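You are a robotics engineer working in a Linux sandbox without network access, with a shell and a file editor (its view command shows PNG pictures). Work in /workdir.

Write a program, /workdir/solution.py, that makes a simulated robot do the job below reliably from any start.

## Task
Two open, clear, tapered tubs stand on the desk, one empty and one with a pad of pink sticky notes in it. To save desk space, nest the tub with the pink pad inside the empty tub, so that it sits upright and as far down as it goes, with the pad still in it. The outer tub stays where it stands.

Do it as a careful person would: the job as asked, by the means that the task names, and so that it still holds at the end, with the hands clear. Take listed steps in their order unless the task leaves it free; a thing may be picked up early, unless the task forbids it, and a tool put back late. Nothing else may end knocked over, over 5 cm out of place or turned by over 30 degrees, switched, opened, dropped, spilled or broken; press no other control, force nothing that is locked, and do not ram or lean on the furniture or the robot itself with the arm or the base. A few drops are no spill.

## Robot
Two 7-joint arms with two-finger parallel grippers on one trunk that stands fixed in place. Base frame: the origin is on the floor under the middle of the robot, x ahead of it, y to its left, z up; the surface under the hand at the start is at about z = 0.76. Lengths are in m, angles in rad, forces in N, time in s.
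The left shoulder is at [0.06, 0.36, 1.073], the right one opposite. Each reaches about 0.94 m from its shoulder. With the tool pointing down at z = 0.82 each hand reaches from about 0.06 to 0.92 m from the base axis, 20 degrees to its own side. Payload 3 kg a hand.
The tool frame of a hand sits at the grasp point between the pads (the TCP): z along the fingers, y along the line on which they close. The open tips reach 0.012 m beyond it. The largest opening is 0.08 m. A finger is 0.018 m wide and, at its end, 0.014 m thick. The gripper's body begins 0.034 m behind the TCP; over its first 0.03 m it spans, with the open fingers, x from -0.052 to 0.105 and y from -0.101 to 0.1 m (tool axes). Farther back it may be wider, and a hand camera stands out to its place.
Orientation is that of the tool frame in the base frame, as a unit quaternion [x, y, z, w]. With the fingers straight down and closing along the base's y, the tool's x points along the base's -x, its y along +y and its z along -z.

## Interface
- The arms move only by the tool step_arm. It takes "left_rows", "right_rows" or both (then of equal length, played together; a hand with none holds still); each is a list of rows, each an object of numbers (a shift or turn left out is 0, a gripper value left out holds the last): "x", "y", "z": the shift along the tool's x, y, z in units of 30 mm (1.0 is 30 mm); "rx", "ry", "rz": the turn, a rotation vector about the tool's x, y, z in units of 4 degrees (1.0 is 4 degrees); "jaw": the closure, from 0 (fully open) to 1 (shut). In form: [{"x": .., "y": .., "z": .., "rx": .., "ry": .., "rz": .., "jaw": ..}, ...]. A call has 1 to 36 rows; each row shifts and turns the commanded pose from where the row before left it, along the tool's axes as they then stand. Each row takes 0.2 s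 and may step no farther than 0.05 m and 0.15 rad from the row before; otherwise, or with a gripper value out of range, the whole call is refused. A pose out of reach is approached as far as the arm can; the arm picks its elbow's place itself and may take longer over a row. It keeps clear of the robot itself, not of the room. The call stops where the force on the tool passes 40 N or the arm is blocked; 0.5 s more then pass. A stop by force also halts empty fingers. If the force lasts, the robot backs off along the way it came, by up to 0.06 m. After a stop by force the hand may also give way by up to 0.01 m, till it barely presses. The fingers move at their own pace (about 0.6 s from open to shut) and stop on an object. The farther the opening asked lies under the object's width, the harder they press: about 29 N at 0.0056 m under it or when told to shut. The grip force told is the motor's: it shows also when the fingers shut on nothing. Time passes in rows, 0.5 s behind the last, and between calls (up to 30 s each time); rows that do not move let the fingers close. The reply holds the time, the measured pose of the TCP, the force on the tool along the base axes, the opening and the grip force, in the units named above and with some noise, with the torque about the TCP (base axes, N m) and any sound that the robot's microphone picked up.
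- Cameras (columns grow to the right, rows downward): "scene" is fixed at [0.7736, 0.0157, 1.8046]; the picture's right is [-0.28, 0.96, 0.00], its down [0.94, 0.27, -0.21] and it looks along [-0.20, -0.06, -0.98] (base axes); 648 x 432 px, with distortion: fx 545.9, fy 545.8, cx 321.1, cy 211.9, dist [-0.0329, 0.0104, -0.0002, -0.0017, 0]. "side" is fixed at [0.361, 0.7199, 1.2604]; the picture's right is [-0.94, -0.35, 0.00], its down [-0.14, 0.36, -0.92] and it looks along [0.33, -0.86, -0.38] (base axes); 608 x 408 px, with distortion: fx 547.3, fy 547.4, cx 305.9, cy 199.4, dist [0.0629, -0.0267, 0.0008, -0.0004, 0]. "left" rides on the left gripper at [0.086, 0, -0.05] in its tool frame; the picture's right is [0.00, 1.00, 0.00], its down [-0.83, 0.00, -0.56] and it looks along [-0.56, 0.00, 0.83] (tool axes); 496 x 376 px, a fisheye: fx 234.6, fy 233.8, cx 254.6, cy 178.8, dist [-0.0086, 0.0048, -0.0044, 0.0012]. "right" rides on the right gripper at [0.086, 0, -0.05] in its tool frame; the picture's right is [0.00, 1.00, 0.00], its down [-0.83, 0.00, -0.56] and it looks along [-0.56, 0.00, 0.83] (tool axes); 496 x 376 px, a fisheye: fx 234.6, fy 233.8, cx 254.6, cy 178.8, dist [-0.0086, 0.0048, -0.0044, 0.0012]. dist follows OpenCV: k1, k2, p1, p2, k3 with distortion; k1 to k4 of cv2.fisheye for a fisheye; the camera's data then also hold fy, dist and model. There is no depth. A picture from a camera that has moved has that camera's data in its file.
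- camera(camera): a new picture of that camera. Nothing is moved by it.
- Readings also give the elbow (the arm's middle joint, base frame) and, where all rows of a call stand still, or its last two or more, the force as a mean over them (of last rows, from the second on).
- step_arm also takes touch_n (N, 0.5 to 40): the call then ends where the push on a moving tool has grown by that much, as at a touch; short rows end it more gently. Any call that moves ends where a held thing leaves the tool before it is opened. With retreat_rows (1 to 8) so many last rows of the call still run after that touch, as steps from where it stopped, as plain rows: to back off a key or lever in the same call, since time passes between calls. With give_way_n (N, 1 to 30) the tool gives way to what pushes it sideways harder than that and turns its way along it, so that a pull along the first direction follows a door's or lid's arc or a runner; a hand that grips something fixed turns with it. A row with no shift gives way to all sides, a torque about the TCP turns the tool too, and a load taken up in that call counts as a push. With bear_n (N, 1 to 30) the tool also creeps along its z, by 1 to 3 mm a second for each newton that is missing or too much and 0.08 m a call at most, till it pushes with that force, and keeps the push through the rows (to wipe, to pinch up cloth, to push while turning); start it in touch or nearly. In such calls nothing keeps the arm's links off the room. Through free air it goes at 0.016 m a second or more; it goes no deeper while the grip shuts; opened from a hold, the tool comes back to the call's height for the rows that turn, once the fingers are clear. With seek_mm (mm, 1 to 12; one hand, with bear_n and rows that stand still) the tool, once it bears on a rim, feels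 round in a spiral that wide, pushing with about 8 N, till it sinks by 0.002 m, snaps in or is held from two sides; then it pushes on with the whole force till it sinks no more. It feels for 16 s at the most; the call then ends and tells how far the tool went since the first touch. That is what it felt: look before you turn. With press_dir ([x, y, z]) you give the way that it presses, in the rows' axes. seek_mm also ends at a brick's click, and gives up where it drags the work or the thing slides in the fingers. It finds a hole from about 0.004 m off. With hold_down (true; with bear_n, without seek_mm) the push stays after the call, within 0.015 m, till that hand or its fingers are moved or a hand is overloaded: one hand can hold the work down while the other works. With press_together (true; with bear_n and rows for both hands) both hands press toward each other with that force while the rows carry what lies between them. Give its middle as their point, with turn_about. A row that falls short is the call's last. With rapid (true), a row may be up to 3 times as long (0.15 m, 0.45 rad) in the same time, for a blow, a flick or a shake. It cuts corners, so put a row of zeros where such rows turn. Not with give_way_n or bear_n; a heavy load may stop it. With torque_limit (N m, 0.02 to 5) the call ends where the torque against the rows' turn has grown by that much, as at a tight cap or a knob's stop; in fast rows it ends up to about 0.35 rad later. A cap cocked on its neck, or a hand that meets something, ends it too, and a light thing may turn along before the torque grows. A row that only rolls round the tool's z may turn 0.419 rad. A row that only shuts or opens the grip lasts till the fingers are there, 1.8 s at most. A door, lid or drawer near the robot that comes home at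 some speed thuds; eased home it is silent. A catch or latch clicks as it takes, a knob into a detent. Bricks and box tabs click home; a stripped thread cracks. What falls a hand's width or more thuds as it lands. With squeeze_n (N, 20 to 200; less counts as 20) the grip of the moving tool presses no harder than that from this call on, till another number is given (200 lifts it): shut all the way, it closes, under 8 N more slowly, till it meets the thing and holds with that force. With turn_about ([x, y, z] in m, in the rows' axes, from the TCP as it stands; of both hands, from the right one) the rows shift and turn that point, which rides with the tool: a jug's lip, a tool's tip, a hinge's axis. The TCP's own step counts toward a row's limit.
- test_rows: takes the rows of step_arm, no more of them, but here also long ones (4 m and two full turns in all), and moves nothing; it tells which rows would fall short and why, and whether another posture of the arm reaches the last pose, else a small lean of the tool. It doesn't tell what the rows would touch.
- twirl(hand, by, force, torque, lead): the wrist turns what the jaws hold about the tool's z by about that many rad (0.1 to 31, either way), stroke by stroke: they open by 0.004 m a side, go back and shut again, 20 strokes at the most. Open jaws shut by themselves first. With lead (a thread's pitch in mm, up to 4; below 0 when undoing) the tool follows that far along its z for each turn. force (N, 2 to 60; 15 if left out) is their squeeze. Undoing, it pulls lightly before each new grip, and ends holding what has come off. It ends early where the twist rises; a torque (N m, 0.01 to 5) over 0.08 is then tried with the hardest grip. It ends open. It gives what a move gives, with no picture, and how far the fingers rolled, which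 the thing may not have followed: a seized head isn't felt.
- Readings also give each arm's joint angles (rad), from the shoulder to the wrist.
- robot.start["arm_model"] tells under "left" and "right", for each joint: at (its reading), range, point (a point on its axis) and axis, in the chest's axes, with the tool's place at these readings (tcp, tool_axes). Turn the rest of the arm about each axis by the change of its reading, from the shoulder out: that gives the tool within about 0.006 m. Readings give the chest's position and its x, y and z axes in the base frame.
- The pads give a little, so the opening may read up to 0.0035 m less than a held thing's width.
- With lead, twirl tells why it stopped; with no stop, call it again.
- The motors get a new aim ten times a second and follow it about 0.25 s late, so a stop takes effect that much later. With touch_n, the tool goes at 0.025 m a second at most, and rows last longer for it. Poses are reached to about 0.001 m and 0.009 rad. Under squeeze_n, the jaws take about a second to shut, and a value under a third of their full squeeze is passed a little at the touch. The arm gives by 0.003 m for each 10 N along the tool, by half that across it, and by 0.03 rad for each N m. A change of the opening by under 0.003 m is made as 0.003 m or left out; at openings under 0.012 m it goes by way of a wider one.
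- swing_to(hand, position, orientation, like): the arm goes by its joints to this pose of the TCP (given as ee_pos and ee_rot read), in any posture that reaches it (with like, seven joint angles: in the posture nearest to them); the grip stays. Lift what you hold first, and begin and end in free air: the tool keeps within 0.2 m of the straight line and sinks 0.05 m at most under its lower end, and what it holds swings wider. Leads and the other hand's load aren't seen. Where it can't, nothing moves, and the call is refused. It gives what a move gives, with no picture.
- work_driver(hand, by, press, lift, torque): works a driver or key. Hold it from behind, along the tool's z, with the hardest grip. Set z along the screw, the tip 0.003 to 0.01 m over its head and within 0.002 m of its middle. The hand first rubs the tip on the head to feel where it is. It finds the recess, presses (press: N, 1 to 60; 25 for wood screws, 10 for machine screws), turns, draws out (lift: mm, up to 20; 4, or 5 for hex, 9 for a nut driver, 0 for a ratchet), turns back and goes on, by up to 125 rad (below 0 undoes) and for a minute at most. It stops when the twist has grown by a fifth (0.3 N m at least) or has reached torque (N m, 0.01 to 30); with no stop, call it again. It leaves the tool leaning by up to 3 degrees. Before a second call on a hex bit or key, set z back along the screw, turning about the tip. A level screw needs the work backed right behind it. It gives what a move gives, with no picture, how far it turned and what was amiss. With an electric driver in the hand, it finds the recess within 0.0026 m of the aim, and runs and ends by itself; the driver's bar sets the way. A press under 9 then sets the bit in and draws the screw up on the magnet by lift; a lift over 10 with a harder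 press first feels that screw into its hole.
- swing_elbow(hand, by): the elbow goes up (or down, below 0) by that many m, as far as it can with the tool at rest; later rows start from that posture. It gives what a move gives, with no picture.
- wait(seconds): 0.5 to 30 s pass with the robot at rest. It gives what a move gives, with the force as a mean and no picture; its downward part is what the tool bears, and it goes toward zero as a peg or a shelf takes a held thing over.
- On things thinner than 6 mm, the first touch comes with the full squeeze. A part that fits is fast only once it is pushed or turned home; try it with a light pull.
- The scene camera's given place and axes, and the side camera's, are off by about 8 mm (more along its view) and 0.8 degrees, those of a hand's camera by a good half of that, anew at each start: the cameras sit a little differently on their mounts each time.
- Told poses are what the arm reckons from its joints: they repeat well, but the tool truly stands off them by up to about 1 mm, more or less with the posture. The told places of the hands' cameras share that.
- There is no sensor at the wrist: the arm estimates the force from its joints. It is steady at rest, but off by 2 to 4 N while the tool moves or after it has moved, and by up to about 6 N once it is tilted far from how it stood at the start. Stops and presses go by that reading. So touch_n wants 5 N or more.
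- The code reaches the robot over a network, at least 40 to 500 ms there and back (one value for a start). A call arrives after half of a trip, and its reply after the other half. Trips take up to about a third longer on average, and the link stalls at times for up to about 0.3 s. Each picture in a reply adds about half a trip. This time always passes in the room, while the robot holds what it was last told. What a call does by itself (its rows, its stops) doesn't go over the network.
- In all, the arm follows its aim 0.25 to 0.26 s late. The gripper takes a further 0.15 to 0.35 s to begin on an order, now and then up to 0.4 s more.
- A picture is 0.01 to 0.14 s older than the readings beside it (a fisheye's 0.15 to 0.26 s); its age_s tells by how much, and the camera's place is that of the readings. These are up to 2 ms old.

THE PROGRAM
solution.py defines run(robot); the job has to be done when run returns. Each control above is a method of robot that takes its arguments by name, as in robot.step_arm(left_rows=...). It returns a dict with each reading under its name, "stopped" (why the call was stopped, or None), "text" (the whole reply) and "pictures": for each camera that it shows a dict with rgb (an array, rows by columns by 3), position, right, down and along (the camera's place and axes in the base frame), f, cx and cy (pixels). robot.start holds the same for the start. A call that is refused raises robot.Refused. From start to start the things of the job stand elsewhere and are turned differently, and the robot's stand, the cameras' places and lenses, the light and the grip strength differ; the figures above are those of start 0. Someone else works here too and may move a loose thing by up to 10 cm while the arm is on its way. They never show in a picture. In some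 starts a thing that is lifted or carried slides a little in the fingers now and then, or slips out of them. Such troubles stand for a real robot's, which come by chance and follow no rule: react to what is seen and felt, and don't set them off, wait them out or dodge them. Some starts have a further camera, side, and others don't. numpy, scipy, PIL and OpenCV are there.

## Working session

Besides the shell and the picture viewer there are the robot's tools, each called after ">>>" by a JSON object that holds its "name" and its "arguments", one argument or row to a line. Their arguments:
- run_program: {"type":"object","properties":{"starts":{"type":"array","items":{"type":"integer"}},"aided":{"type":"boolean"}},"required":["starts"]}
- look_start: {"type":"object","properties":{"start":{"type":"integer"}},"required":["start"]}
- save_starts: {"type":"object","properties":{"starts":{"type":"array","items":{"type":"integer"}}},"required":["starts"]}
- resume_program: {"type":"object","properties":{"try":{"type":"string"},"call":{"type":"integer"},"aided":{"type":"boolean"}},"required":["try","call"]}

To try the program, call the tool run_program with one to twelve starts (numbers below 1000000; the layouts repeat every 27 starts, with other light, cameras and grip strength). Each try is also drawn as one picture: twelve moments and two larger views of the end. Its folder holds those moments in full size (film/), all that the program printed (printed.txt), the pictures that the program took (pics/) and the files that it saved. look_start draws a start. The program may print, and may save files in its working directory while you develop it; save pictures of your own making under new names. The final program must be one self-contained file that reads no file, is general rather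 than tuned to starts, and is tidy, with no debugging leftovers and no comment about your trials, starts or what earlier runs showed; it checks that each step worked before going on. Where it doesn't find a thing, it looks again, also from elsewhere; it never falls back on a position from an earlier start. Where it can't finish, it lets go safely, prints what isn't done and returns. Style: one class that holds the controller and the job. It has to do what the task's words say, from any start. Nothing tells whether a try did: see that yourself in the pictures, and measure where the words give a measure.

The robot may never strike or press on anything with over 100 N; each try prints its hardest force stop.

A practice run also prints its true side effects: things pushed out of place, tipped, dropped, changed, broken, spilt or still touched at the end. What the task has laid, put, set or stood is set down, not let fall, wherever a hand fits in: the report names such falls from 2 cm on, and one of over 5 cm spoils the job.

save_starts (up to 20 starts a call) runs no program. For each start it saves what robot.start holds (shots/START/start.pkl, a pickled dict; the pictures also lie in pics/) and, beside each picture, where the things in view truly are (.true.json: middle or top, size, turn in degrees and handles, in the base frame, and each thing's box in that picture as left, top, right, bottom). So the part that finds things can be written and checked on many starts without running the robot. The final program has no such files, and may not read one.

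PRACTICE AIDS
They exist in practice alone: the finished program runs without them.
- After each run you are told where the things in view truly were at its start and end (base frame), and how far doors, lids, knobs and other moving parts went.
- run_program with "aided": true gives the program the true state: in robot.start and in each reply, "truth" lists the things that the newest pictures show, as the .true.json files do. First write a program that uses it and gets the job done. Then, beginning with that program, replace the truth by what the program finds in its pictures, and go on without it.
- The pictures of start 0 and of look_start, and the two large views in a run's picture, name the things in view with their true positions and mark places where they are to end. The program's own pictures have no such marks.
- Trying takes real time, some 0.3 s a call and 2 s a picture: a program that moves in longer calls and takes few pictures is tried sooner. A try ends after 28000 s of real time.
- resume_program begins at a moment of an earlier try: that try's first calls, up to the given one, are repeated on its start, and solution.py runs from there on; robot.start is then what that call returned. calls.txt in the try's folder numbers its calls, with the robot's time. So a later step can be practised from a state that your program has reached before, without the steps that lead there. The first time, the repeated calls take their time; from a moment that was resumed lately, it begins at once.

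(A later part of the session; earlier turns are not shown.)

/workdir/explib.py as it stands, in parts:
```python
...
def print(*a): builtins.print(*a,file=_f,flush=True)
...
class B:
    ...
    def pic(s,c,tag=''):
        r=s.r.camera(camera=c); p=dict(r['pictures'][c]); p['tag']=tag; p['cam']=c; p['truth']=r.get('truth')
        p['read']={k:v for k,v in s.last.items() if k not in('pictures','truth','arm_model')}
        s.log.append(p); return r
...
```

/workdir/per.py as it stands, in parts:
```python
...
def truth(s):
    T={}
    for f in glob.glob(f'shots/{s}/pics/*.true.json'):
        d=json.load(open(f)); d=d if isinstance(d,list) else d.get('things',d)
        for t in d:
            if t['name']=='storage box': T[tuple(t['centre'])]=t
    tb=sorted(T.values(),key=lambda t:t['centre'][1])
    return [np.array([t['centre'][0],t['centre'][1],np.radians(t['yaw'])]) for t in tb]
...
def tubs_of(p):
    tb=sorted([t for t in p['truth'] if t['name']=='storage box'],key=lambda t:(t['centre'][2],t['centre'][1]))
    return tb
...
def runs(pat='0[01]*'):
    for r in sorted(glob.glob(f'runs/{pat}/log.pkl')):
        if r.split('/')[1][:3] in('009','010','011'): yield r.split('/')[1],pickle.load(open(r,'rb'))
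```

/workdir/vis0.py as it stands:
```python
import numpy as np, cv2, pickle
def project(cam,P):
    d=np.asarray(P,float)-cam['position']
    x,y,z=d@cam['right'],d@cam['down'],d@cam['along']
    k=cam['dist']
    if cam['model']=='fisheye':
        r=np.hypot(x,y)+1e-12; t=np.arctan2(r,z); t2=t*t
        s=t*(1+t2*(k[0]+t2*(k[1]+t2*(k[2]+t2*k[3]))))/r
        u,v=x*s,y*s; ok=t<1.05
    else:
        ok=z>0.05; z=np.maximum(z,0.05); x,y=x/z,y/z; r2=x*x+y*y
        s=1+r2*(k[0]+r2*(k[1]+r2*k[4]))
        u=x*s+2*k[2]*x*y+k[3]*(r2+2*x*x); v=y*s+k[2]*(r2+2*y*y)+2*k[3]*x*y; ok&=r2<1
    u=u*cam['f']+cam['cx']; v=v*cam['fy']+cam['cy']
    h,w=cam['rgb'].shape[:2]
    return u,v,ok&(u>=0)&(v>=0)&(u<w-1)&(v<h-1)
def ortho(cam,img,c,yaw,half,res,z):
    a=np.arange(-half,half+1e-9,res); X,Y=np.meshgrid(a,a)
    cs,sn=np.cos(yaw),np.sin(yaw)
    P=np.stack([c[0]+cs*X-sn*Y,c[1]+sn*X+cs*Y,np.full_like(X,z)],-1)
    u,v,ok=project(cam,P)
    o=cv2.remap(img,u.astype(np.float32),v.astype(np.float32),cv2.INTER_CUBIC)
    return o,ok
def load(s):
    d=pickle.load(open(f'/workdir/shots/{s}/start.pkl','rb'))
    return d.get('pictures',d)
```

View /workdir/v/a.png

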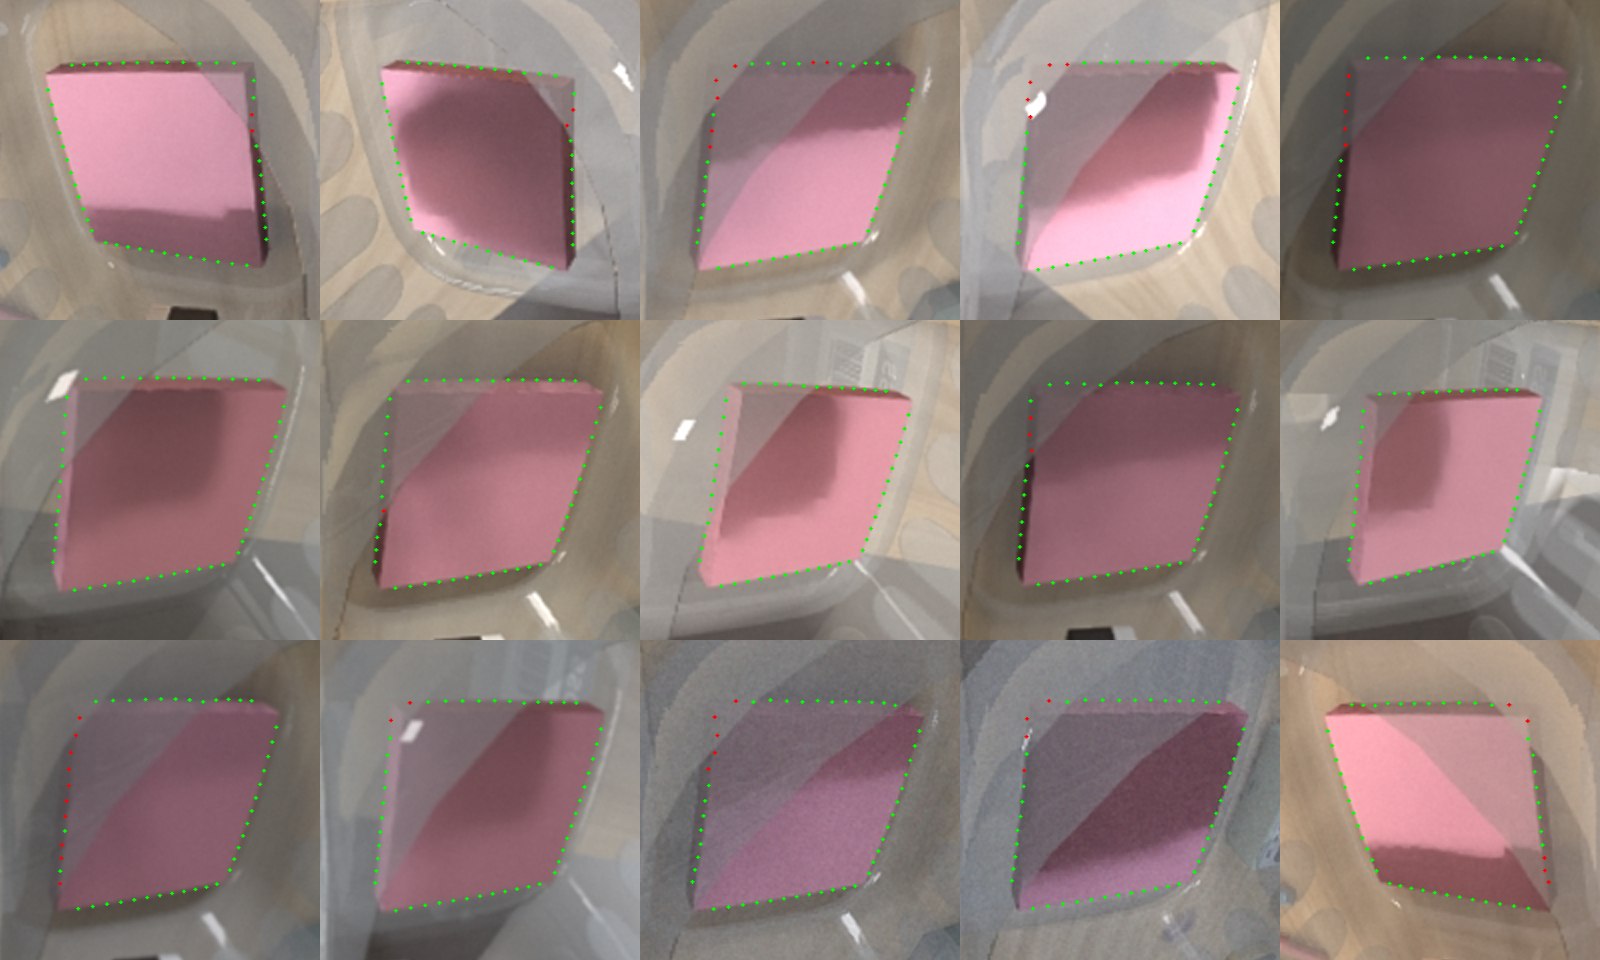

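```bash
cd /workdir; python - <<'E'
import pickle,numpy as np
S=[pickle.load(open(f'shots/{s}/start.pkl','rb')) for s in range(40)]
print([k for k in S[0]])
for k in ['chest position','left_ee_pos','right_ee_pos']:
    try:
        v=np.array([d[k] for d in S]); print(k,v.min(0),v.max(0))
    except Exception as e: print(k,e)
v=np.array([d['scene']['position'] for d in S]); print(v.min(0),v.max(0))
print(str(S[0].get('arm_model'))[:900])
L=pickle.load(open('runs/011_start1/log.pkl','rb')); print(L[0]['read'].keys())
E
cat runs/012_start16/calls.txt | cut -c1-150 | head -8; ls runs/012_start16 runs/012_start16/pics
```

```text
['stopped', 'text', 't', 'left_ee_pos', 'left_ee_rot', 'left_ft_force', 'left_moment', 'left_grip_width', 'left_grasp_force', 'left_joint angles', 'left_elbow', 'right_ee_pos', 'right_ee_rot', 'right_ft_force', 'right_moment', 'right_grip_width', 'right_grasp_force', 'right_joint angles', 'right_elbow', 'chest position', 'chest axes', 'pictures', 'arm_model']
chest position [-2.0000e-04 -2.0000e-04  1.0728e+00] [2.0000e-04 2.0000e-04 1.0732e+00]
left_ee_pos [0.4752 0.1139 1.0753] [0.6771 0.3542 1.1814]
right_ee_pos [ 0.4258 -0.3905  1.0758] [ 0.6457 -0.1763  1.1825]
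1 2.4 s step_arm
2 6.0 s step_arm
3 8.1 s step_arm
4 10.5 s step_arm
5 12.5 s step_arm
6 16.3 s step_arm
7 17.6 s step_arm
8 20.0 s step_arm
runs/012_start16:
calls.txt
film
film.png
log.pkl
log.txt
pics
printed.txt
solution.py

runs/012_start16/pics:
000_left.json
000_left.png
000_right.json
000_right.png
000_scene.json
000_scene.png
000_side.json
000_side.png
012_side.json
012_side.png
019_side.json
019_side.pngTraceback (most recent call last):
  File "<stdin>", line 8, in <module>
KeyError: 'scene'
```

```bash
cd /workdir; cat > main.py <<'E'
"""Nest the clear tub that holds the pink pad inside the empty tub.

Poses are 4 x 4 matrices. The frames of a tub and of the pad in it both have
their origin in the plane of the tub's underside; a tub's x is its long way.
"""

import cv2
import numpy as np
from numpy.linalg import inv, norm
from scipy.spatial.transform import Rotation


class TubNester:
    """Finds the tubs, takes the full one by its wall and seats it in the other."""

    # The things. Outlines are rounded rectangles between two heights.
    DESK = 0.76
    RIM = dict(half=(0.0955, 0.0855), corner=0.045, bottom=0.091, top=0.099, points=96)
    PAD = dict(half=(0.038, 0.038), corner=0.002, bottom=0.004, top=0.014, points=48)
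    TAPER = np.radians(9.3)
    SEAT = 0.0695  # a nested tub rests on its ribs this far above the outer one

    # The robot.
    SIDES = {"left": 1, "right": -1}
    SHOULDER = np.array([0.06, 0.36, 1.073])
    MAX_STRETCH = 0.712
    MAX_WRIST = 2.6
    AJAR = 0.25

    # The job.
    HOVER = 0.135  # a carried tub's underside clears the other's rim
    ENTRY = 0.085  # inside the outer tub, still clear of its walls
    PLAY = 0.009  # room to each side at that height
    PEEKS = (0.08, 0.06, 0.04)  # sideways shifts that uncover the outer rim
    APART = 0.25
    ATTEMPTS = 7

    # How far a fit may stray from its guess: x, y, z and the turns about them.
    FREE = (0.02, 0.02, 0.02, 0.2, 0.2, 0.2)
    LEVEL = (0.02, 0.02, 0.01, 0.005, 0.005, 0.2)
    FLAT = (0.02, 0.02, 0.0005, 0.002, 0.002, 0.2)

    def __init__(self, robot):
        self.robot = robot
        self.state = robot.start
        self.camera_shift = {hand: np.zeros(3) for hand in self.SIDES}
        self.failures = {}
        self.hand = "right"
        self.outer = None  # the empty tub, as last seen
        self.home = None  # where the full tub last stood on the desk
        self.grasped = None  # the held tub in the tool frame, as it was taken
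        self.held = None  # the same, as last seen
        self.held_pad = None

    # ---------------------------------------------------------------- geometry

    @staticmethod
    def pose(position=(0, 0, 0), turn=(0, 0, 0)):
        pose = np.eye(4)
        pose[:3, :3] = Rotation.from_rotvec(turn).as_matrix()
        pose[:3, 3] = position
        return pose

    @staticmethod
    def turn_of(pose):
        return Rotation.from_matrix(pose[:3, :3]).as_rotvec()

    @staticmethod
    def apply(pose, points):
        return np.asarray(points) @ pose[:3, :3].T + pose[:3, 3]

    @staticmethod
    def wrap(angle):
        return (angle + np.pi) % (2 * np.pi) - np.pi

    @staticmethod
    def yaw(pose):
        return np.arctan2(pose[1, 0], pose[0, 0])

    @staticmethod
    def tilt(pose):
        return np.degrees(np.arccos(min(pose[2, 2], 1.0)))

    @staticmethod
    def gap(first, second):
        return norm(first[:2, 3] - second[:2, 3])

    def height(self, pose):
        return pose[2, 3] - self.DESK

    def upright(self, pose, height=0.0):
        """The same place and heading, level and this far above the desk."""
        return self.pose((*pose[:2, 3], self.DESK + height), (0, 0, self.yaw(pose)))

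    def nudged(self, pose, change):
        """The pose shifted, and turned about its own origin, along the base axes."""
        result = self.pose(turn=change[3:]) @ pose
        result[:3, 3] = pose[:3, 3] + change[:3]
        return result

    def differs(self, first, second, distance, degrees):
        step = inv(first) @ second
        return norm(step[:3, 3]) > distance or norm(self.turn_of(step)) > np.radians(degrees)

    # ------------------------------------------------------------------ vision

    def picture(self, camera):
        picture = dict(self.robot.camera(camera=camera)["pictures"][camera])
        if camera in self.SIDES:
            shift = self.tool(camera)[:3, :3] @ self.camera_shift[camera]
            picture["position"] = picture["position"] + shift
        return picture

    @staticmethod
    def project(picture, points):
        rays = points - picture["position"]
        x, y, z = (rays @ picture[axis] for axis in ("right", "down", "along"))
        k = picture["dist"]
        if picture["model"] == "fisheye":
            radius = np.hypot(x, y) + 1e-12
            angle = np.arctan2(radius, z)
            scale = angle * np.polyval([*k[::-1], 1], np.minimum(angle**2, 1.5)) / radius
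            u, v = x * scale, y * scale
        else:
            x, y = x / z, y / z
            square = x * x + y * y
            scale = np.polyval([k[4], k[1], k[0], 1], np.minimum(square, 1.0))
            u = x * scale + 2 * k[2] * x * y + k[3] * (square + 2 * x * x)
            v = y * scale + 2 * k[3] * x * y + k[2] * (square + 2 * y * y)
        return np.stack([u * picture["f"] + picture["cx"], v * picture["fy"] + picture["cy"]], -1)

    @staticmethod
    def sample(image, pixels):
        grid = pixels.reshape(len(pixels), -1, 2).astype(np.float32)
        values = cv2.remap(image, grid, None, cv2.INTER_LINEAR, borderValue=np.nan)
        return values.reshape(pixels.shape[:-1])

    def contrast(self, picture, shape):
        """An image that rises outward across the shape's outline; NaN where blind.

        Clear plastic greys the warm wood behind it, and the pad is more magenta
        than its surroundings. Colour ratios ignore shadows and colour cast.
        """
        blurred = cv2.GaussianBlur(picture["rgb"].astype(np.float32), (0, 0), 1.0)
        red, green, blue = cv2.split(np.log(blurred + 12))
        image = red - blue if shape is self.RIM else green - (red + blue) / 2
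        if picture["model"] == "fisheye":
            rows, columns = np.indices(image.shape)
            image[np.hypot(columns - picture["cx"], rows - picture["cy"]) > picture["f"]] = np.nan
        if shape is self.RIM and "hidden" in picture:
            image[picture["hidden"]] = np.nan
        return image

    @staticmethod
    def outline(shape):
        """Evenly spaced points on the outline, and their outward normals."""
        radius, count = shape["corner"], shape["points"]
        long, short = np.subtract(shape["half"], radius)
        arc = np.pi * radius / 2
        knots = np.cumsum([0] + [2 * short, arc, 2 * long, arc] * 2)
        run = (np.arange(count) + 0.5) / count * knots[-1]
        angle = np.interp(run, knots, [0, 0, 1, 1, 2, 2, 3, 3, 4]) * np.pi / 2
        x = np.interp(run, knots, [1, 1, 1, -1, -1, -1, -1, 1, 1]) * long
        y = np.interp(run, knots, [-1, 1, 1, 1, 1, -1, -1, -1, -1]) * short
        normals = np.c_[np.cos(angle), np.sin(angle), np.zeros(count)]
        return np.c_[x, y, np.zeros(count)] + radius * normals, normals

    def hide_held_tub(self, picture):
        """Mark the pixels in which the held tub covers the desk."""
        points, normals = self.outline(self.RIM)
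        tub = self.tool(self.hand) @ self.held
        hidden = np.zeros(picture["rgb"].shape[:2], np.uint8)
        for level in ("bottom", "top"):
            edge = self.apply(tub, points + 0.003 * normals + (0, 0, self.RIM[level]))
            cv2.fillPoly(hidden, [self.project(picture, edge).astype(np.int32)], 1)
        picture["hidden"] = hidden > 0

    def search(self, picture, shape, guess, reach, swing=90, skip=(), opaque=None):
        """The best match of the outline in the guess's plane, and its score.

        It lies within reach (x, y) and swing (degrees) of the guess, and clear of
        the places in skip. Patches greyer than the desk by opaque don't count.
        """
        cell = 0.003
        core = np.subtract(shape["half"], shape["corner"])
        margin = int((norm(core) + shape["corner"]) / cell) + 3
        counts = [int(extent / cell) + margin for extent in reach]
        x, y = np.meshgrid(*(np.arange(-count, count + 1) * cell for count in counts))
        level = np.full_like(x, (shape["top"] + shape["bottom"]) / 2)
        places = self.apply(guess, np.dstack([x, y, level]))
        view = self.sample(self.contrast(picture, shape), self.project(picture, places))
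        if opaque is not None:
            tally, bins = np.histogram(view[np.isfinite(view)], np.arange(-0.5, 1.5, 0.02))
            view[view < bins[np.convolve(tally, np.ones(5), "same").argmax()] - opaque] = np.nan
        slopes = np.nan_to_num(np.gradient(cv2.GaussianBlur(view, (3, 3), 0.7)))
        slopes /= np.hypot(*slopes) + 0.02

        allowed = (abs(x) <= reach[0]) & (abs(y) <= reach[1])
        for other in skip:
            allowed &= norm(places[..., :2] - other[:2, 3], axis=-1) > 0.12
        ticks = np.arange(-margin, margin + 1) * cell
        stencil = np.dstack(np.meshgrid(ticks, ticks))
        best = (-1.0, guess)
        for angle in np.radians(np.arange(-swing, swing + 1, 6)):
            beyond = abs(stencil @ self.pose(turn=(0, 0, angle))[:2, :2]) - core
            distance = norm(np.maximum(beyond, 0), axis=-1) + np.minimum(beyond.max(-1), 0)
            ring = np.exp(-0.5 * ((distance - shape["corner"]) / 0.002) ** 2)
            kernels = np.gradient(distance, cell) * (ring / ring.sum())
            scores = allowed * sum(
                cv2.filter2D(slope, -1, kernel, borderType=cv2.BORDER_CONSTANT)
                for slope, kernel in zip(slopes, kernels)
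            )
            peak = np.unravel_index(scores.argmax(), scores.shape)
            if scores[peak] > best[0]:
                best = (scores[peak], guess @ self.pose((x[peak], y[peak], 0), (0, 0, angle)))
        return best

    def edge_offsets(self, image, pixels, upper_pixels, along, across, span):
        """For each outline point, the offset to the nearest clear edge and its strength.

        Where a side face shows, its upper edge has to agree with its lower one.
        """
        offsets = np.arange(-span - 1, span + 1.1, 0.5)
        patch = offsets[:, None, None] * across[:, None, None]
        patch = patch + np.arange(-3, 4)[:, None] * along[:, None, None]
        rises = []
        for middle in (pixels, upper_pixels):
            profile = self.sample(image, middle[:, None, None] + patch).mean(-1)
            rises.append((profile[:, 4:] - profile[:, :-4]) / 2)
        offsets = offsets[2:-2]
        in_view = np.isfinite(rises[0][:, len(offsets) // 2])
        rise = np.nan_to_num(rises[0]) + np.fmax(rises[1], 0)
        peak = np.argmax(rise * np.exp(-0.5 * (offsets / span) ** 2), axis=1)[:, None]
        top = np.take_along_axis(rise, peak, axis=1)
        weight = np.maximum(rise - top / 2, 0) * (abs(offsets - offsets[peak]) <= 2.5)
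        strength = np.clip(top[:, 0] / 0.024 - 0.5, 0, 1) * in_view
        return weight @ offsets / (weight.sum(1) + 1e-9), strength, in_view

    def refine(self, picture, shape, pose, leeway):
        """The pose fitted to the edges in the picture; None if they don't bear it out."""
        image = self.contrast(picture, shape)
        ground, normals = self.outline(shape)
        upper = ground + (0, 0, shape["top"])
        prior = np.diag(np.power(leeway, -2.0))
        moved = np.zeros(6)

        def pixels_of(pose, points):
            return self.project(picture, self.apply(pose, points))

        for span in (14, 9, 6, 4, 3, 3):
            eye = self.apply(inv(pose), picture["position"])
            points = upper.copy()
            points[((eye - ground) * normals).sum(1) > 0, 2] = shape["bottom"]
            pixels = pixels_of(pose, points)
            along = pixels_of(pose, points + np.cross((0, 0, 0.001), normals)) - pixels
            across = np.c_[-along[:, 1], along[:, 0]] / norm(along, axis=1, keepdims=True)
            offsets, strength, in_view = self.edge_offsets(
                image, pixels, pixels_of(pose, upper), along, across, span
            )
            shifts = [pixels_of(self.nudged(pose, step), points) for step in np.eye(6) * 1e-4]
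            jacobian = ((shifts - pixels) * across).sum(-1).T / 1e-4
            change = np.zeros(6)
            for scale in span / np.array([1, 2, 3, 4, 4]):
                misses = offsets - jacobian @ change
                weighted = jacobian.T * 2 * strength / (1 + (misses / scale) ** 2) ** 2
                pull = weighted @ offsets - prior @ moved
                change = np.linalg.solve(weighted @ jacobian + prior, pull)
            pose, moved = self.nudged(pose, change), moved + change
        backed = normals[(abs(misses) < 1.5) & (strength > 0.5), :2]
        pinned = np.linalg.eigvalsh(backed.T @ backed)[0] > 3
        return pose if pinned and len(backed) > 0.6 * in_view.sum() else None

    def see_pad(self, picture, guess, leeway, reach=0.03):
        _, pad = self.search(picture, self.PAD, guess, (reach, reach), swing=42)
        return self.refine(picture, self.PAD, pad, leeway)

    def calibrate(self, hand, tub):
        """Correct the hand camera's place by a tub that is known to stand on the desk."""
        self.camera_shift[hand] -= self.tool(hand)[2, :3] * self.height(tub)

    def see_full_tub(self, hand, guess):
        """The poses of the tub and of the pad in it from above, or None."""
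        picture = self.picture(hand)
        planes = (self.upright(guess), self.upright(guess, self.SEAT))
        matches = [self.search(picture, self.PAD, plane, (0.13, 0.13), 42) for plane in planes]
        pad = self.refine(picture, self.PAD, max(matches, key=lambda m: m[0])[1], self.FREE)
        if pad is None:
            return None
        _, tub = self.search(picture, self.RIM, pad, (0.045, 0.045))
        tub = self.refine(picture, self.RIM, tub, (0.02, 0.02, 0.002, 0.01, 0.01, 0.2))
        if tub is None:
            return None
        if abs(self.height(tub)) < 0.02 and self.tilt(tub) < 4:
            self.calibrate(hand, tub)
            self.home = tub = self.upright(tub)
            pad = self.upright(pad)
        if (inv(guess) @ tub)[0, 0] < 0:
            tub = tub @ self.pose(turn=(0, 0, np.pi))
        return tub, pad

    def see_empty_tub(self, hand, guess):
        picture = self.picture(hand)
        _, tub = self.search(picture, self.RIM, guess, (0.11, 0.11), skip=[self.home])
        tub = self.refine(picture, self.RIM, tub, self.LEVEL)
        if tub is None or abs(self.height(tub)) > 0.02:
            return None
        self.calibrate(hand, tub)
        return self.upright(tub)

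    def see_held_tub(self):
        """Update how the tub hangs in the fingers, and return the picture used.

        The pad gives the slope and depth of the tub's floor even where it has
        slid about on it; the fingers give the rest.
        """
        for _ in range(3):
            picture = self.picture(self.hand)
            self.check_hold()
            tool = self.tool(self.hand)
            pad = self.see_pad(picture, tool @ self.held_pad, self.FREE)
            if pad is not None:
                self.held_pad = inv(tool) @ pad
                floor = self.held_pad[:3, 2]
                tub = self.pose(turn=np.cross(self.grasped[:3, 2], floor)) @ self.grasped
                depth = (self.held_pad[:3, 3] - tub[:3, 3]) @ floor
                self.held = tub @ self.pose((0, 0, depth))
                return picture
        raise RuntimeError("the pad can't be seen in the held tub")

    # ------------------------------------------------------------------ motion

    def tool(self, hand):
        turn = Rotation.from_quat(self.state[f"{hand}_ee_rot"]).as_rotvec()
        return self.pose(self.state[f"{hand}_ee_pos"], turn)

    def from_shoulder(self, hand, tool):
        return tool[:3, 3] - self.SHOULDER * (1, self.SIDES[hand], 1)

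    def stretch(self, hand, tool):
        """The distance that the upper arm and the forearm span for this tool pose."""
        axis = tool[:3, 2]
        wrist = self.from_shoulder(hand, tool) - 0.207 * axis
        return np.hypot(norm(np.cross(wrist, axis)) - 0.088, wrist @ axis)

    def wrist(self, hand, tool):
        """The arm's bearing, and its last joint's angle from the middle of its range."""
        x, y, _ = self.from_shoulder(hand, tool)
        bearing = np.arctan2(y, x)
        twist = self.SIDES[hand] * (self.yaw(tool) + np.pi - bearing)
        return bearing, self.wrap(twist + np.pi / 4)

    def spin(self, hand, start, goal):
        """The turn about the vertical between two poses, the way that the wrist allows."""
        bearing, angle = np.subtract(self.wrist(hand, goal), self.wrist(hand, start))
        return bearing + self.SIDES[hand] * angle

    def route(self, hand, start, goal, step, pivot=(0, 0, 0), eased=True):
        """Poses that take the pivot, a point in the tool frame, straight to its goal."""
        spin = self.spin(hand, start, goal)
        lean = self.turn_of(self.pose(turn=(0, 0, -spin)) @ goal @ inv(start))
        first, last = self.apply(start, pivot), self.apply(goal, pivot)
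        angle = abs(spin) + norm(lean)
        length = norm(last - first) + angle * norm(pivot)
        count = int(max(length / step, angle / 0.12) * (1.5 if eased else 1)) + 1
        poses = []
        for part in np.arange(1, count + 1) / count:
            part = part * part * (3 - 2 * part) if eased else part
            pose = self.pose(first + part * (last - first), (0, 0, part * spin))
            pose[:3, :3] = pose[:3, :3] @ self.pose(turn=part * lean)[:3, :3] @ start[:3, :3]
            poses.append(pose @ self.pose(np.negative(pivot)))
        return poses

    def follow(self, hand, poses, **guard):
        """Play the poses as rows; returns why that was stopped, or None."""
        rows = []
        for before, after in zip([self.tool(hand), *poses], poses):
            step = inv(before) @ after
            values = [*step[:3, 3] / 0.03, *np.degrees(self.turn_of(step)) / 4]
            rows.append(dict(zip(("x", "y", "z", "rx", "ry", "rz"), map(float, values))))
        for first in range(0, len(rows), 36):
            self.state = self.robot.step_arm(**{f"{hand}_rows": rows[first : first + 36]}, **guard)
            if self.state["stopped"]:
                break
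        return self.state["stopped"]

    def move(self, hand, goal, step=0.045, pivot=(0, 0, 0)):
        for _ in range(2):
            stopped = self.follow(hand, self.route(hand, self.tool(hand), goal, step, pivot))
            if stopped:
                raise RuntimeError(stopped)
            if not self.differs(self.tool(hand), goal, 0.005, 2):
                return
        raise RuntimeError(f"the {hand} hand did not get where it was sent")

    def feel(self, hand, goal, step):
        """Move slowly; returns whether a touch ended the move."""
        poses = self.route(hand, self.tool(hand), goal, step, eased=False)
        return bool(self.follow(hand, poses, touch_n=5))

    def set_jaw(self, hand, closure):
        self.state = self.robot.step_arm(**{f"{hand}_rows": [{"jaw": closure}, {}]})

    def rise(self, hand, height):
        """Lift the tool straight up, if it is lower than this above the desk."""
        tool = self.tool(hand)
        if height - self.height(tool) > 0.005:
            self.move(hand, self.pose((0, 0, height - self.height(tool))) @ tool, 0.025)

    def park(self, hand):
        rest = self.pose((0.42, 0.5 * self.SIDES[hand], 1.1), (0, np.pi, 0))
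        if self.differs(self.tool(hand), rest, 0.02, 10):
            self.move(hand, rest)

    def travel(self, hand, goal):
        """Take the empty hand to a pose above the tubs, with the other out of the way."""
        self.park("left" if hand == "right" else "right")
        self.hand = hand
        self.move(hand, goal)

    def look_down_at(self, place):
        hand = "left" if place[1, 3] > 0 else "right"
        tool = self.pose((place[0, 3] - 0.04, place[1, 3], self.DESK + 0.28), (0, np.pi, 0))
        self.travel(hand, tool)
        return hand

    # ---------------------------------------------------------- finding things

    def views(self):
        """Pictures of the desk, from ever more places."""
        yield self.picture("scene")
        for hand in self.SIDES:
            self.park(hand)
        yield self.picture("scene")
        for y in (0.35, 0.1, -0.1, -0.35):
            yield self.picture(self.look_down_at(self.pose((0.65, y, 0))))

    def spot(self, picture, shape, skip):
        """A likely place of the pad or of a tub on the desk, or None."""
        middle = self.pose((0.7, 0, self.DESK))
        opaque = 0.33 if shape is self.RIM else None
        score, place = self.search(picture, shape, middle, (0.25, 0.55), 90, skip, opaque)
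        return place if score > 0.42 else None

    def find(self, name, shape, confirm, skip):
        """Spot the thing from afar and confirm it from close by."""
        for picture in self.views():
            place = self.spot(picture, shape, skip)
            if place is not None:
                found = confirm(self.look_down_at(place), place)
                if found is not None:
                    return found
                skip = [*skip, place]
        raise LookupError(f"{name} was not found")

    # ---------------------------------------------------------------- planning

    def grip(self, wall, flip):
        """The tool in the tub's frame, astride a long wall and under its lip."""
        out = self.pose(turn=(0, 0, 0 if wall > 0 else np.pi))
        out = out @ self.pose((0, self.RIM["half"][1] - 0.015, 0.08), (-self.TAPER, 0, 0))
        return out @ self.pose(turn=(0, np.pi, 0) if flip > 0 else (np.pi, 0, 0))

    def lookout(self, tub, grip, inward=0.0):
        """A tool pose above the grip from which the hand camera sees the rim."""
        shift = (0, -inward * np.sign(grip[1, 3]), self.HOVER)
        return tub @ self.pose(shift) @ grip @ self.pose((0.02, 0, 0))

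    def strain(self, hand, poses):
        """The greatest stretch on the way; infinite where the wrist runs out."""
        if max(abs(self.wrist(hand, pose)[1]) for pose in poses) > self.MAX_WRIST:
            return np.inf
        return max(self.stretch(hand, pose) for pose in poses)

    def choose_goal(self, hand, grip, start, place):
        """The cost and pose of the better way round to bring a tub to the place, or None."""
        options = []
        for goal in (place, place @ self.pose(turn=(0, 0, np.pi))):
            end = self.lookout(goal, grip, min(self.PEEKS))
            poses = self.route(hand, start, end, 0.1, inv(grip)[:3, 3], eased=False)
            poses += [start, self.lookout(self.upright(goal, self.SEAT), grip)]
            strain = self.strain(hand, poses)
            if strain < self.MAX_STRETCH:
                peek = self.stretch(hand, self.lookout(goal, grip, max(self.PEEKS)))
                cost = 20 * max(strain, peek, 0.66) + 0.3 * abs(self.spin(hand, start, end))
                options.append((cost, goal))
        return min(options, key=lambda option: option[0], default=None)

    def choose_grip(self, tub, place):
        """The hand and grip that can take the tub to the place, or None."""
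        options = []
        for hand in self.SIDES:
            for wall, flip in ((1, 1), (1, -1), (-1, 1), (-1, -1)):
                grip = self.grip(wall, flip)
                start = self.lookout(tub, grip)
                choice = self.choose_goal(hand, grip, start, place)
                if choice is None:
                    continue
                tool = tub @ grip
                cost = choice[0] + 0.15 * abs(self.spin(hand, self.tool(hand), start))
                cost += self.failures.get((hand, flip), 0) - 50 * tool[2, 3]
                if self.height(tub) == 0:
                    overhang = tub @ self.pose(grip[:3, 3] * 2.2)
                    cost += 10 * (self.gap(overhang, self.outer) < 0.13)
                options.append((cost, hand, flip, grip))
        return min(options, key=lambda option: option[0])[1:] if options else None

    def beside_outer(self, distance):
        """A place on the line from the empty tub to where the full one stood."""
        way = self.home[:3, 3] - self.outer[:3, 3]
        return self.pose(way * (distance / norm(way) - 1)) @ self.home

    # ------------------------------------------------------------------ the job

    def check_hold(self):
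        for _ in range(3):
            self.state = self.robot.wait(seconds=0.5)
            if 0.0015 < self.state[f"{self.hand}_grip_width"] < 0.02:
                return
        self.held = None
        raise RuntimeError("the tub is not in the fingers")

    def pick_up(self, hand, grip, guess):
        self.travel(hand, self.lookout(guess, grip))
        seen = self.see_full_tub(hand, guess)
        if seen is None or self.differs(seen[0], guess, 0.03, 12):
            raise RuntimeError("the tub with the pad is not where it was")
        tub, pad = seen
        self.set_jaw(hand, self.AJAR)
        for above in (0.045, 0.0):
            self.move(hand, tub @ self.pose((0, 0, above)) @ grip, 0.015)
            before = self.see_pad(self.picture(hand), pad, self.FLAT)
            if before is None or self.gap(before, pad) > 0.007:
                raise RuntimeError("the tub moved as the hand came down")
        self.set_jaw(hand, 1.0)
        after = self.see_pad(self.picture(hand), before, self.FLAT)
        if after is None or self.gap(after, before) > 0.02:
            raise RuntimeError("the tub did not come to rest between the fingers")
        self.check_hold()
        tool = self.tool(hand)
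        self.held = self.grasped = inv(tool) @ self.pose(after[:3, 3] - before[:3, 3]) @ tub
        self.held_pad = inv(tool) @ after
        self.rise(hand, self.height(tool) - self.height(tub) + self.HOVER)
        self.see_held_tub()

    def tub(self):
        return self.tool(self.hand) @ self.held

    def carry(self, tool):
        self.move(self.hand, tool, 0.03, self.held[:3, 3])

    def hover(self):
        self.rise(self.hand, self.height(self.tool(self.hand)) - self.height(self.tub()) + self.HOVER)

    def goal_at(self, place):
        choice = self.choose_goal(self.hand, inv(self.held), self.tool(self.hand), place)
        if choice is None:
            raise RuntimeError("the place for the tub is out of reach with this grip")
        return choice[1]

    def sight_outer(self):
        """Look past the held tub at the outer rim; returns where the held tub is to go."""
        for _ in range(4):
            goal, grip = self.goal_at(self.outer), inv(self.held)
            peeks = [self.lookout(goal, grip, inward) for inward in self.PEEKS]
            self.carry(next(p for p in peeks if self.stretch(self.hand, p) < self.MAX_STRETCH))
            picture = self.see_held_tub()
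            self.hide_held_tub(picture)
            _, seen = self.search(picture, self.RIM, goal, (0.11, 0.11), swing=30)
            seen = self.refine(picture, self.RIM, seen, self.FLAT)
            if seen is not None:
                self.outer = self.upright(seen)
                if not self.differs(seen, goal, 0.02, 8):
                    return self.outer
            else:
                self.carry(self.upright(self.goal_at(self.home), self.HOVER) @ inv(self.held))
                seen = self.spot(self.picture("scene"), self.RIM, [self.home])
                if seen is None:
                    break
                self.outer = seen
        raise RuntimeError("the empty tub is not where it was")

    def lower_to(self, goal, height, step):
        return self.feel(self.hand, self.upright(goal, height) @ inv(self.held), step)

    def insert(self):
        """One go at bringing the held tub down on its seat; returns whether it is there."""
        goal = self.sight_outer()
        self.carry(self.upright(goal, self.HOVER - 0.015) @ inv(self.held))
        self.lower_to(goal, self.ENTRY, 0.005)
        self.see_held_tub()
        entry = self.upright(goal, self.ENTRY)
        if self.differs(self.tub(), entry, 0.005, 3):
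            return False

        # Using up the play to each side draws the two tubs onto one axis.
        shifts = [np.multiply(axis, self.PLAY * part) for axis in ((1, 0, 0), (0, 1, 0))
                  for part in (0.5, 1, 1, 0.5, 0, -0.5, -1, -1, -0.5, 0)]
        if self.follow(self.hand, [entry @ self.pose(s) @ inv(self.held) for s in shifts]):
            return False

        for _ in range(2):
            touched = self.lower_to(goal, self.SEAT - 0.007, 0.0012)
            if self.height(self.tub()) < self.SEAT + 0.003:
                break
        self.see_held_tub()
        return touched and not self.differs(self.tub(), self.upright(goal, self.SEAT), 0.006, 3.5)

    def release(self):
        """Open the fingers and lift them off; returns where the tub was left."""
        tub = self.tub()
        self.set_jaw(self.hand, self.AJAR)
        self.held = None
        self.rise(self.hand, self.height(tub) + 0.08 + self.HOVER)
        return tub

    def set_down(self, place):
        self.hover()
        self.see_held_tub()
        goal = self.goal_at(place)
        self.carry(self.upright(goal, self.HOVER) @ inv(self.held))
        self.see_held_tub()
        self.lower_to(goal, 0.012, 0.005)
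        if self.height(self.tub()) < 0.018:
            self.lower_to(goal, -0.004, 0.0015)
        if self.height(self.tub()) > 0.018:
            raise RuntimeError("something is in the way of setting the tub down")
        self.release()

    def transfer(self, tub):
        """Move the full tub on; returns its pose where it was left in the empty one."""
        relay = None
        choice = self.choose_grip(tub, self.outer)
        if choice is None:
            relay = self.beside_outer(self.APART)
            choice = self.choose_grip(tub, relay)
        if choice is None:
            raise LookupError("the tubs are out of reach")
        hand, flip, grip = choice
        self.failures[hand, flip] = self.failures.get((hand, flip), 0) + 0.5
        self.pick_up(hand, grip, tub)
        if relay is not None:
            self.set_down(relay)
            return None
        for _ in range(4):
            if self.insert():
                guess = self.release()
                self.move(hand, self.lookout(guess, grip))
                return self.see_full_tub(hand, guess)
            self.hover()
            self.see_held_tub()
        raise RuntimeError("the tub did not go down onto its seat")

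    def recover(self):
        """Put down what is held and get the fingers clear."""
        try:
            if self.held is not None:
                self.check_hold()
                self.set_down(self.beside_outer(max(self.APART, self.gap(self.home, self.outer))))
        except (RuntimeError, self.robot.Refused) as trouble:
            print(f"While putting the tub back: {trouble}.")
            if self.held is not None:
                self.lower_to(self.tub(), -0.004, 0.004)
        self.held = None
        self.set_jaw(self.hand, self.AJAR)
        self.rise(self.hand, 0.28)

    def is_nested(self, tub):
        return abs(self.height(tub) - self.SEAT) < 0.004 and self.tilt(tub) < 3

    def nest(self):
        seen = None
        for _ in range(self.ATTEMPTS):
            try:
                tub, _ = seen or self.find("the tub with the pad", self.PAD, self.see_full_tub, [])
                if self.is_nested(tub):
                    return
                if self.height(tub) < 0.04 or self.outer is None:
                    self.outer = self.find("the empty tub", self.RIM, self.see_empty_tub, [tub])
                seen = None
                seen = self.transfer(tub)
            except (RuntimeError, self.robot.Refused) as trouble:
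                print(f"Starting again: {trouble}.")
                seen = None
                self.recover()
        if seen is None or not self.is_nested(seen[0]):
            raise LookupError("the tub could not be seated")

    def run(self):
        try:
            self.nest()
            print("Done: the tub with the pad sits upright and fully down in the other.")
        except (LookupError, RuntimeError, self.robot.Refused) as trouble:
            print(f"Not done: the tubs are not nested, because {trouble}.")
        self.park(self.hand)


def run(robot):
    TubNester(robot).run()
E
cat > off.py <<'E'
import pickle,glob,json,time,numpy as np,cv2
from main import *
import per
class Fake:
    Refused=KeyError
    def __init__(s): s.start={}; s.p=None
    def camera(s,camera): return {'pictures':{camera:s.p}}
    def wait(s,seconds): return s.p['read']
def new():
    f=Fake(); N=TubNester(f)
    def use(p): f.p=p; N.state=p.get('read'); N.hand=p.get('cam')
    return N,use
def tT(N,t): return N.pose([*t['centre'][:2],t['centre'][2]-0.051],(0,0,np.radians(t['yaw'])))
E
cat > t6.py <<'E'
from off import *
N,use=new(); W=[]
for s in range(40):
    P=per.load(s); O,A=per.truth(s); p=P['scene']; mid=N.pose((0.7,0,0.76)); t=time.process_time()
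    a,pa=N.search(p,N.PAD,mid,(0.25,0.55),90,[],None); a2,_=N.search(p,N.PAD,mid,(0.25,0.55),90,[pa],None)
    o,po=N.search(p,N.RIM,mid,(0.25,0.55),90,[pa],0.33); o2,_=N.search(p,N.RIM,mid,(0.25,0.55),90,[pa,po],0.33)
    W.append((s,a,a2,norm(pa[:2,3]-A[:2])*1e3,o,o2,norm(po[:2,3]-O[:2])*1e3,abs(np.degrees(N.wrap(2*(N.yaw(po)-O[2]))/2)),(time.process_time()-t)/4))
np.set_printoptions(precision=2,suppress=True,linewidth=150); W=np.array(W); print('s padscore 2nd err | rimscore 2nd err yawerr time'); print(np.percentile(W,[0,5,50,95,100],axis=0)); print(W[(W[:,3]>30)|(W[:,6]>30)|(W[:,7]>10)])
r=[]
for s in range(40):
    for c in('left','right'):
        p=per.load(s)[c]; y,x=np.nonzero(p['rgb'].max(2)==0); d=np.hypot(x-p['cx'],y-p['cy']); r.append((np.percentile(d,0.5)/p['f'],p['f']))
print(np.percentile(r,[0,50,100],axis=0))
E
python t6.py
```

```text
s padscore 2nd err | rimscore 2nd err yawerr time
[[ 0.    0.63  0.22  3.16  0.46  0.28  3.61  0.    0.3 ]
 [ 1.95  0.66  0.26  3.61  0.55  0.32  4.96  0.    0.3 ]
 [19.5   0.7   0.29 11.18  0.66  0.34 11.42  1.    0.31]
 [37.05  0.72  0.35 22.32  0.74  0.4  21.38  3.    0.34]
 [39.    0.72  0.4  31.38  0.76  0.41 31.76  3.    0.39]]
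[[28.    0.69  0.29 31.38  0.74  0.36 31.76  1.    0.31]]
[[  1.11 234.6 ]
 [  1.11 234.6 ]
 [  1.12 234.6 ]]
```

```bash
cd /workdir; cat > t7.py <<'E'
from off import *
np.set_printoptions(precision=1,suppress=True,linewidth=170)
def f(v): return '['+' '.join(f'{x:5.1f}' for x in v)+']'
for name,L in per.runs('01[01]*'):
    N,use=new(); G={p['tag']:p for p in L if p['cam']in('left','right')}
    def err(T,t):
        C=N.tool(N.hand); ax=C[:3,0].copy(); ax[2]=0; ax/=norm(ax); ax=np.array([ax,np.cross([0,0,-1],ax),[0,0,1]])
        return f(np.r_[ax@(N.apply(T,[0,0,0.051])-t['centre'])*1e3,np.degrees(N.wrap(2*(N.yaw(T)-np.radians(t['yaw'])))/2),N.tilt(T)-t['tilt']])
    p=G['pre']; use(p); h=p['cam']; O,A=per.tubs_of(p)
    tub,pad=N.see_full_tub(h,N.pose((0.015,-0.01,0))@tT(N,A)); print(name,'A',err(tub,A),'shift',N.camera_shift[h]*1e3,end=' ')
    use(G['preO']); s0=N.camera_shift[h].copy(); o=N.see_empty_tub(h,tT(N,per.tubs_of(G['preO'])[0])); print('O',err(o,per.tubs_of(G['preO'])[0]),round(norm(N.camera_shift[h]-s0)*1e3,1)); N.camera_shift[h]=s0
    R={}
    for t in('pre2','open','shut'):
        use(G[t]); R[t]=N.see_pad(N.picture(h),pad,N.FLAT); print('  ',t,(R[t][:2,3]-pad[:2,3])*1e3,end='')
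    print()
    tool=N.tool(h); N.held=N.grasped=inv(tool)@N.pose(R['shut'][:3,3]-R['open'][:3,3])@tub; N.held_pad=inv(tool)@R['shut']
    for t in('lift1','lift2','mid','peek','over','half','down'):
        if t not in G or (name=='010_start12' and t=='lift2'): continue
        use(G[t]); pic=N.see_held_tub(); I=per.tubs_of(G[t])[-1]
        print('  ',t.ljust(5),err(N.tub(),I),I['tilt'],end='')
        if t=='peek':
            N.hide_held_tub(pic); O=per.tubs_of(G[t])[0]; sc,seen=N.search(pic,N.RIM,tT(N,O),(0.11,0.11),swing=30); seen=N.refine(pic,N.RIM,seen,N.FLAT); print('   O',round(sc,2),seen is not None and err(seen,O),end='')
            im=cv2.cvtColor(pic['rgb'],cv2.COLOR_RGB2BGR); im[pic['hidden']]//=2; cv2.imwrite(f'v/pk{name[-2:]}.png',im)
        print()
    for t in('after','after2'):
        if t in G and G[t]['cam']==h:
            use(G[t]); I=per.tubs_of(G[t])[-1]; r=N.see_full_tub(h,tT(N,I)); print('  ',t,r is not None and err(r[0],I),I['tilt'],r is not None and (round(N.height(r[0]),4),round(N.height(r[1]),4),round(N.tilt(r[1]),1)))
E
python t7.py
```

```text
010_start12 A [  0.6  -3.5   0.0  -0.0   0.0] shift [ 0.  -0.6 -3.7] O [  1.3  -0.3   0.0   0.0   0.0] 0.6
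   pre2 [-0.7 -1.3]   open [-1.9 -3.1]   shut [-3.4 -3.4]
   lift1 [  1.1  -2.5   2.9  -0.1  -0.3] 2
   mid   [  1.4  -0.9   3.5  -0.0   0.3] 5
   over  [  0.3  -1.0  -2.6  -0.2  -0.4] 6
010_start13 A [ -0.5   5.6  -0.0   0.3   0.0] shift [-0.  -0.5  2.9] O [  0.6   4.3   0.0   0.2   0.0] 0.9
   pre2 [0.3 0.4]   open [ 1.2 -0.8]   shut [ 2. -1.]
   lift1 [ -1.7   6.6  -0.7  -0.3   0.2] 1
   lift2 [ -1.5   5.9  -1.5   0.2   0.7] 1
   mid   [ -1.1   6.5  -0.5  -0.2  -0.2] 1
   over  [ -1.9   6.0  -0.3  -0.1  -0.1] 1
010_start24 A [  2.8  -4.8   0.0  -0.7   0.0] shift [ 0.  -0.6  3.7] O [  2.7  -6.0   0.0  -1.0   0.0] 0.9
   pre2 [ 0.8 -0. ]   open [ 0.8 -1. ]   shut [ 0.3 -0.7]
   lift1 [  3.3  -3.9   0.4  -1.2  -1.0] 2
   lift2 [  3.4  -4.4  -0.9  -1.2  -0.1] 1
   mid   [  3.2  -4.8  -1.5  -0.8   0.6] 1
   over  [  2.6  -5.9  -0.5  -1.2   0.2] 1
010_start28 A [  0.6   2.6   0.0  -0.3   0.0] shift [ 0.  -0.4  2.4] O [  0.3   0.3   0.0  -0.4   0.0] 2.3
   pre2 [ 0.1 -0.1]   open [ 0.5 -1.6]   shut [ 1.  -1.3]
   lift1 [ -0.1   3.6   0.4  -0.7  -0.2] 2
   lift2 [  0.4   3.8   1.0  -0.7  -2.5] 6
   mid   [ -0.6   1.7  -0.5  -0.5   0.5] 5
   over  [  0.4   0.8   2.4  -0.4   1.4] 6
010_start33 A [  0.5  -0.3   0.0  -0.3   0.0] shift [ 0.   0.8 -4.7] O [ -1.5   1.0   0.0  -0.0   0.0] 0.7
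   pre2 [ 0.7 -1.3]   open [ 1.5 -2.6]   shut [ 0.3 -2.6]
   lift1 [  0.6  -0.4   0.6  -0.3   0.5] 1
   lift2 [ -0.6  -4.0   2.4   0.0   1.6] 9
   mid   [  0.0  -3.4   3.1  -0.4   1.9] 8
   over  [  0.1  -3.4   2.9  -0.1   2.5] 8
011_start1 A [  4.2   5.6   0.0   0.5   0.0] shift [-0.  -0.7  4.2] O [  3.8   4.1   0.0  -0.1   0.0] 0.8
   pre2 [ 0.  -0.7]   open [ 0.7 -2.3]   shut [-0.3 -1.9]
   lift1 [  4.5   5.0  -0.7   0.3  -0.3] 1
   lift2 [  4.6   5.7  -2.1   0.4  -0.5] 1
   mid   [  6.7   6.0   0.7   0.3   2.9] 0
   peek  [  6.4   6.1   0.7   0.3   1.8] 1   O 0.22 [  2.9   4.1  -0.0  -0.2   0.0]
   over  [  6.9   6.0   0.3   0.4   1.6] 1
   half  [  6.1   6.3  -0.1   0.3   2.0] 1
   down  [  6.2   5.9  -0.2   0.4   2.0] 1
   after [  3.3   3.2   1.0   0.2  -0.5] 1 (np.float64(0.071), np.float64(0.0683), np.float64(0.5))
011_start2 A [  0.6   1.1   0.0  -0.4   0.0] shift [ 0.  -1.   6.5] O [  0.3   1.2   0.0   0.0   0.0] 0.3
   pre2 [-0.1 -0.2]   open [ 0.8 -1.5]   shut [ 0.4 -1.7]
   lift1 [  0.8   0.7  -1.0  -0.8   0.4] 0
   lift2 [  0.7   1.3  -1.6  -0.6   0.9] 0
   mid   [  0.7   1.3  -1.6  -0.8   0.4] 0
   peek  [  0.8   1.0  -2.4  -0.3   0.2] 0   O 0.24 [ -0.2  -0.6   0.1  -1.4   0.0]
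   over  [  0.4   1.7  -1.8  -1.0   0.3] 0
   half  [  0.6   1.5  -1.7  -0.4   0.6] 0
   down  [  0.5   1.0  -2.1  -0.7   0.1] 0
   after [ -0.5   0.7  -1.8  -0.3   1.2] 0 (np.float64(0.0682), np.float64(0.0685), np.float64(1.3))
011_start34 A [ -0.6  -3.3   0.0  -0.2   0.0] shift [-0.   0.4  2.6] O [  0.2  -3.2   0.0  -0.6   0.0] 0.7
   pre2 [0.6 0.7]   open [1.4 1.8]   shut [2.8 1.3]
   lift1 [  0.3  -3.6  -0.5  -0.3  -0.2] 1
   lift2 [ -0.0  -4.2  -0.2   0.3   0.7] 0
   mid   [  0.0  -4.0  -1.1  -0.1   1.3] 0
   peek  [  0.0  -3.9  -0.8  -0.1   1.0] 0   O 0.29 False
   over  [  0.3  -5.0  -0.8  -0.1   1.0] 0
   half  [  0.7  -4.9   0.2  -0.1   1.0] 0
   down  [  0.6  -5.0  -0.1  -0.1   1.5] 0
   after [ -0.6  -4.3  -0.6  -0.5   1.6] 0 (np.float64(0.0695), np.float64(0.0728), np.float64(3.1))
   after2 [ -2.3  -1.8  -2.8   0.3   1.9] 0 (np.float64(0.0672), np.float64(0.0634), np.float64(2.5))
011_start8 A [ -9.3   0.7  -0.0   0.4   0.0] shift [ 0.  -1.5 -9.5] O [-10.7   3.1   0.0   0.4   0.0] 0.0
   pre2 [ 0.1 -1.3]   open [ 0.2 -0.8]   shut [ 0.3 -0.2]
   lift1 [-10.7   0.4   1.9   0.4   1.0] 3
   lift2 [ -9.2   0.0  -1.6   0.8  -0.2] 2
   mid   [-10.5   0.3  -2.3   0.8   0.9] 2
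   peek  [-10.9   0.3  -2.4   0.6  -0.7] 2   O 0.26 False
   over  [-10.6   0.4  -0.9   0.6  -0.4] 2
   half  [-10.3   0.6  -1.3   0.6  -1.2] 2
   down  [-10.3   1.2  -1.7   0.5  -1.1] 2
   after [-11.5   2.6  -1.5   0.4   0.2] 2 (np.float64(0.0686), np.float64(0.0661), np.float64(3.4))
   after2 [ -9.8  -0.3  -3.8  -0.0  -0.3] 2 (np.float64(0.0662), np.float64(0.0626), np.float64(2.5))
```

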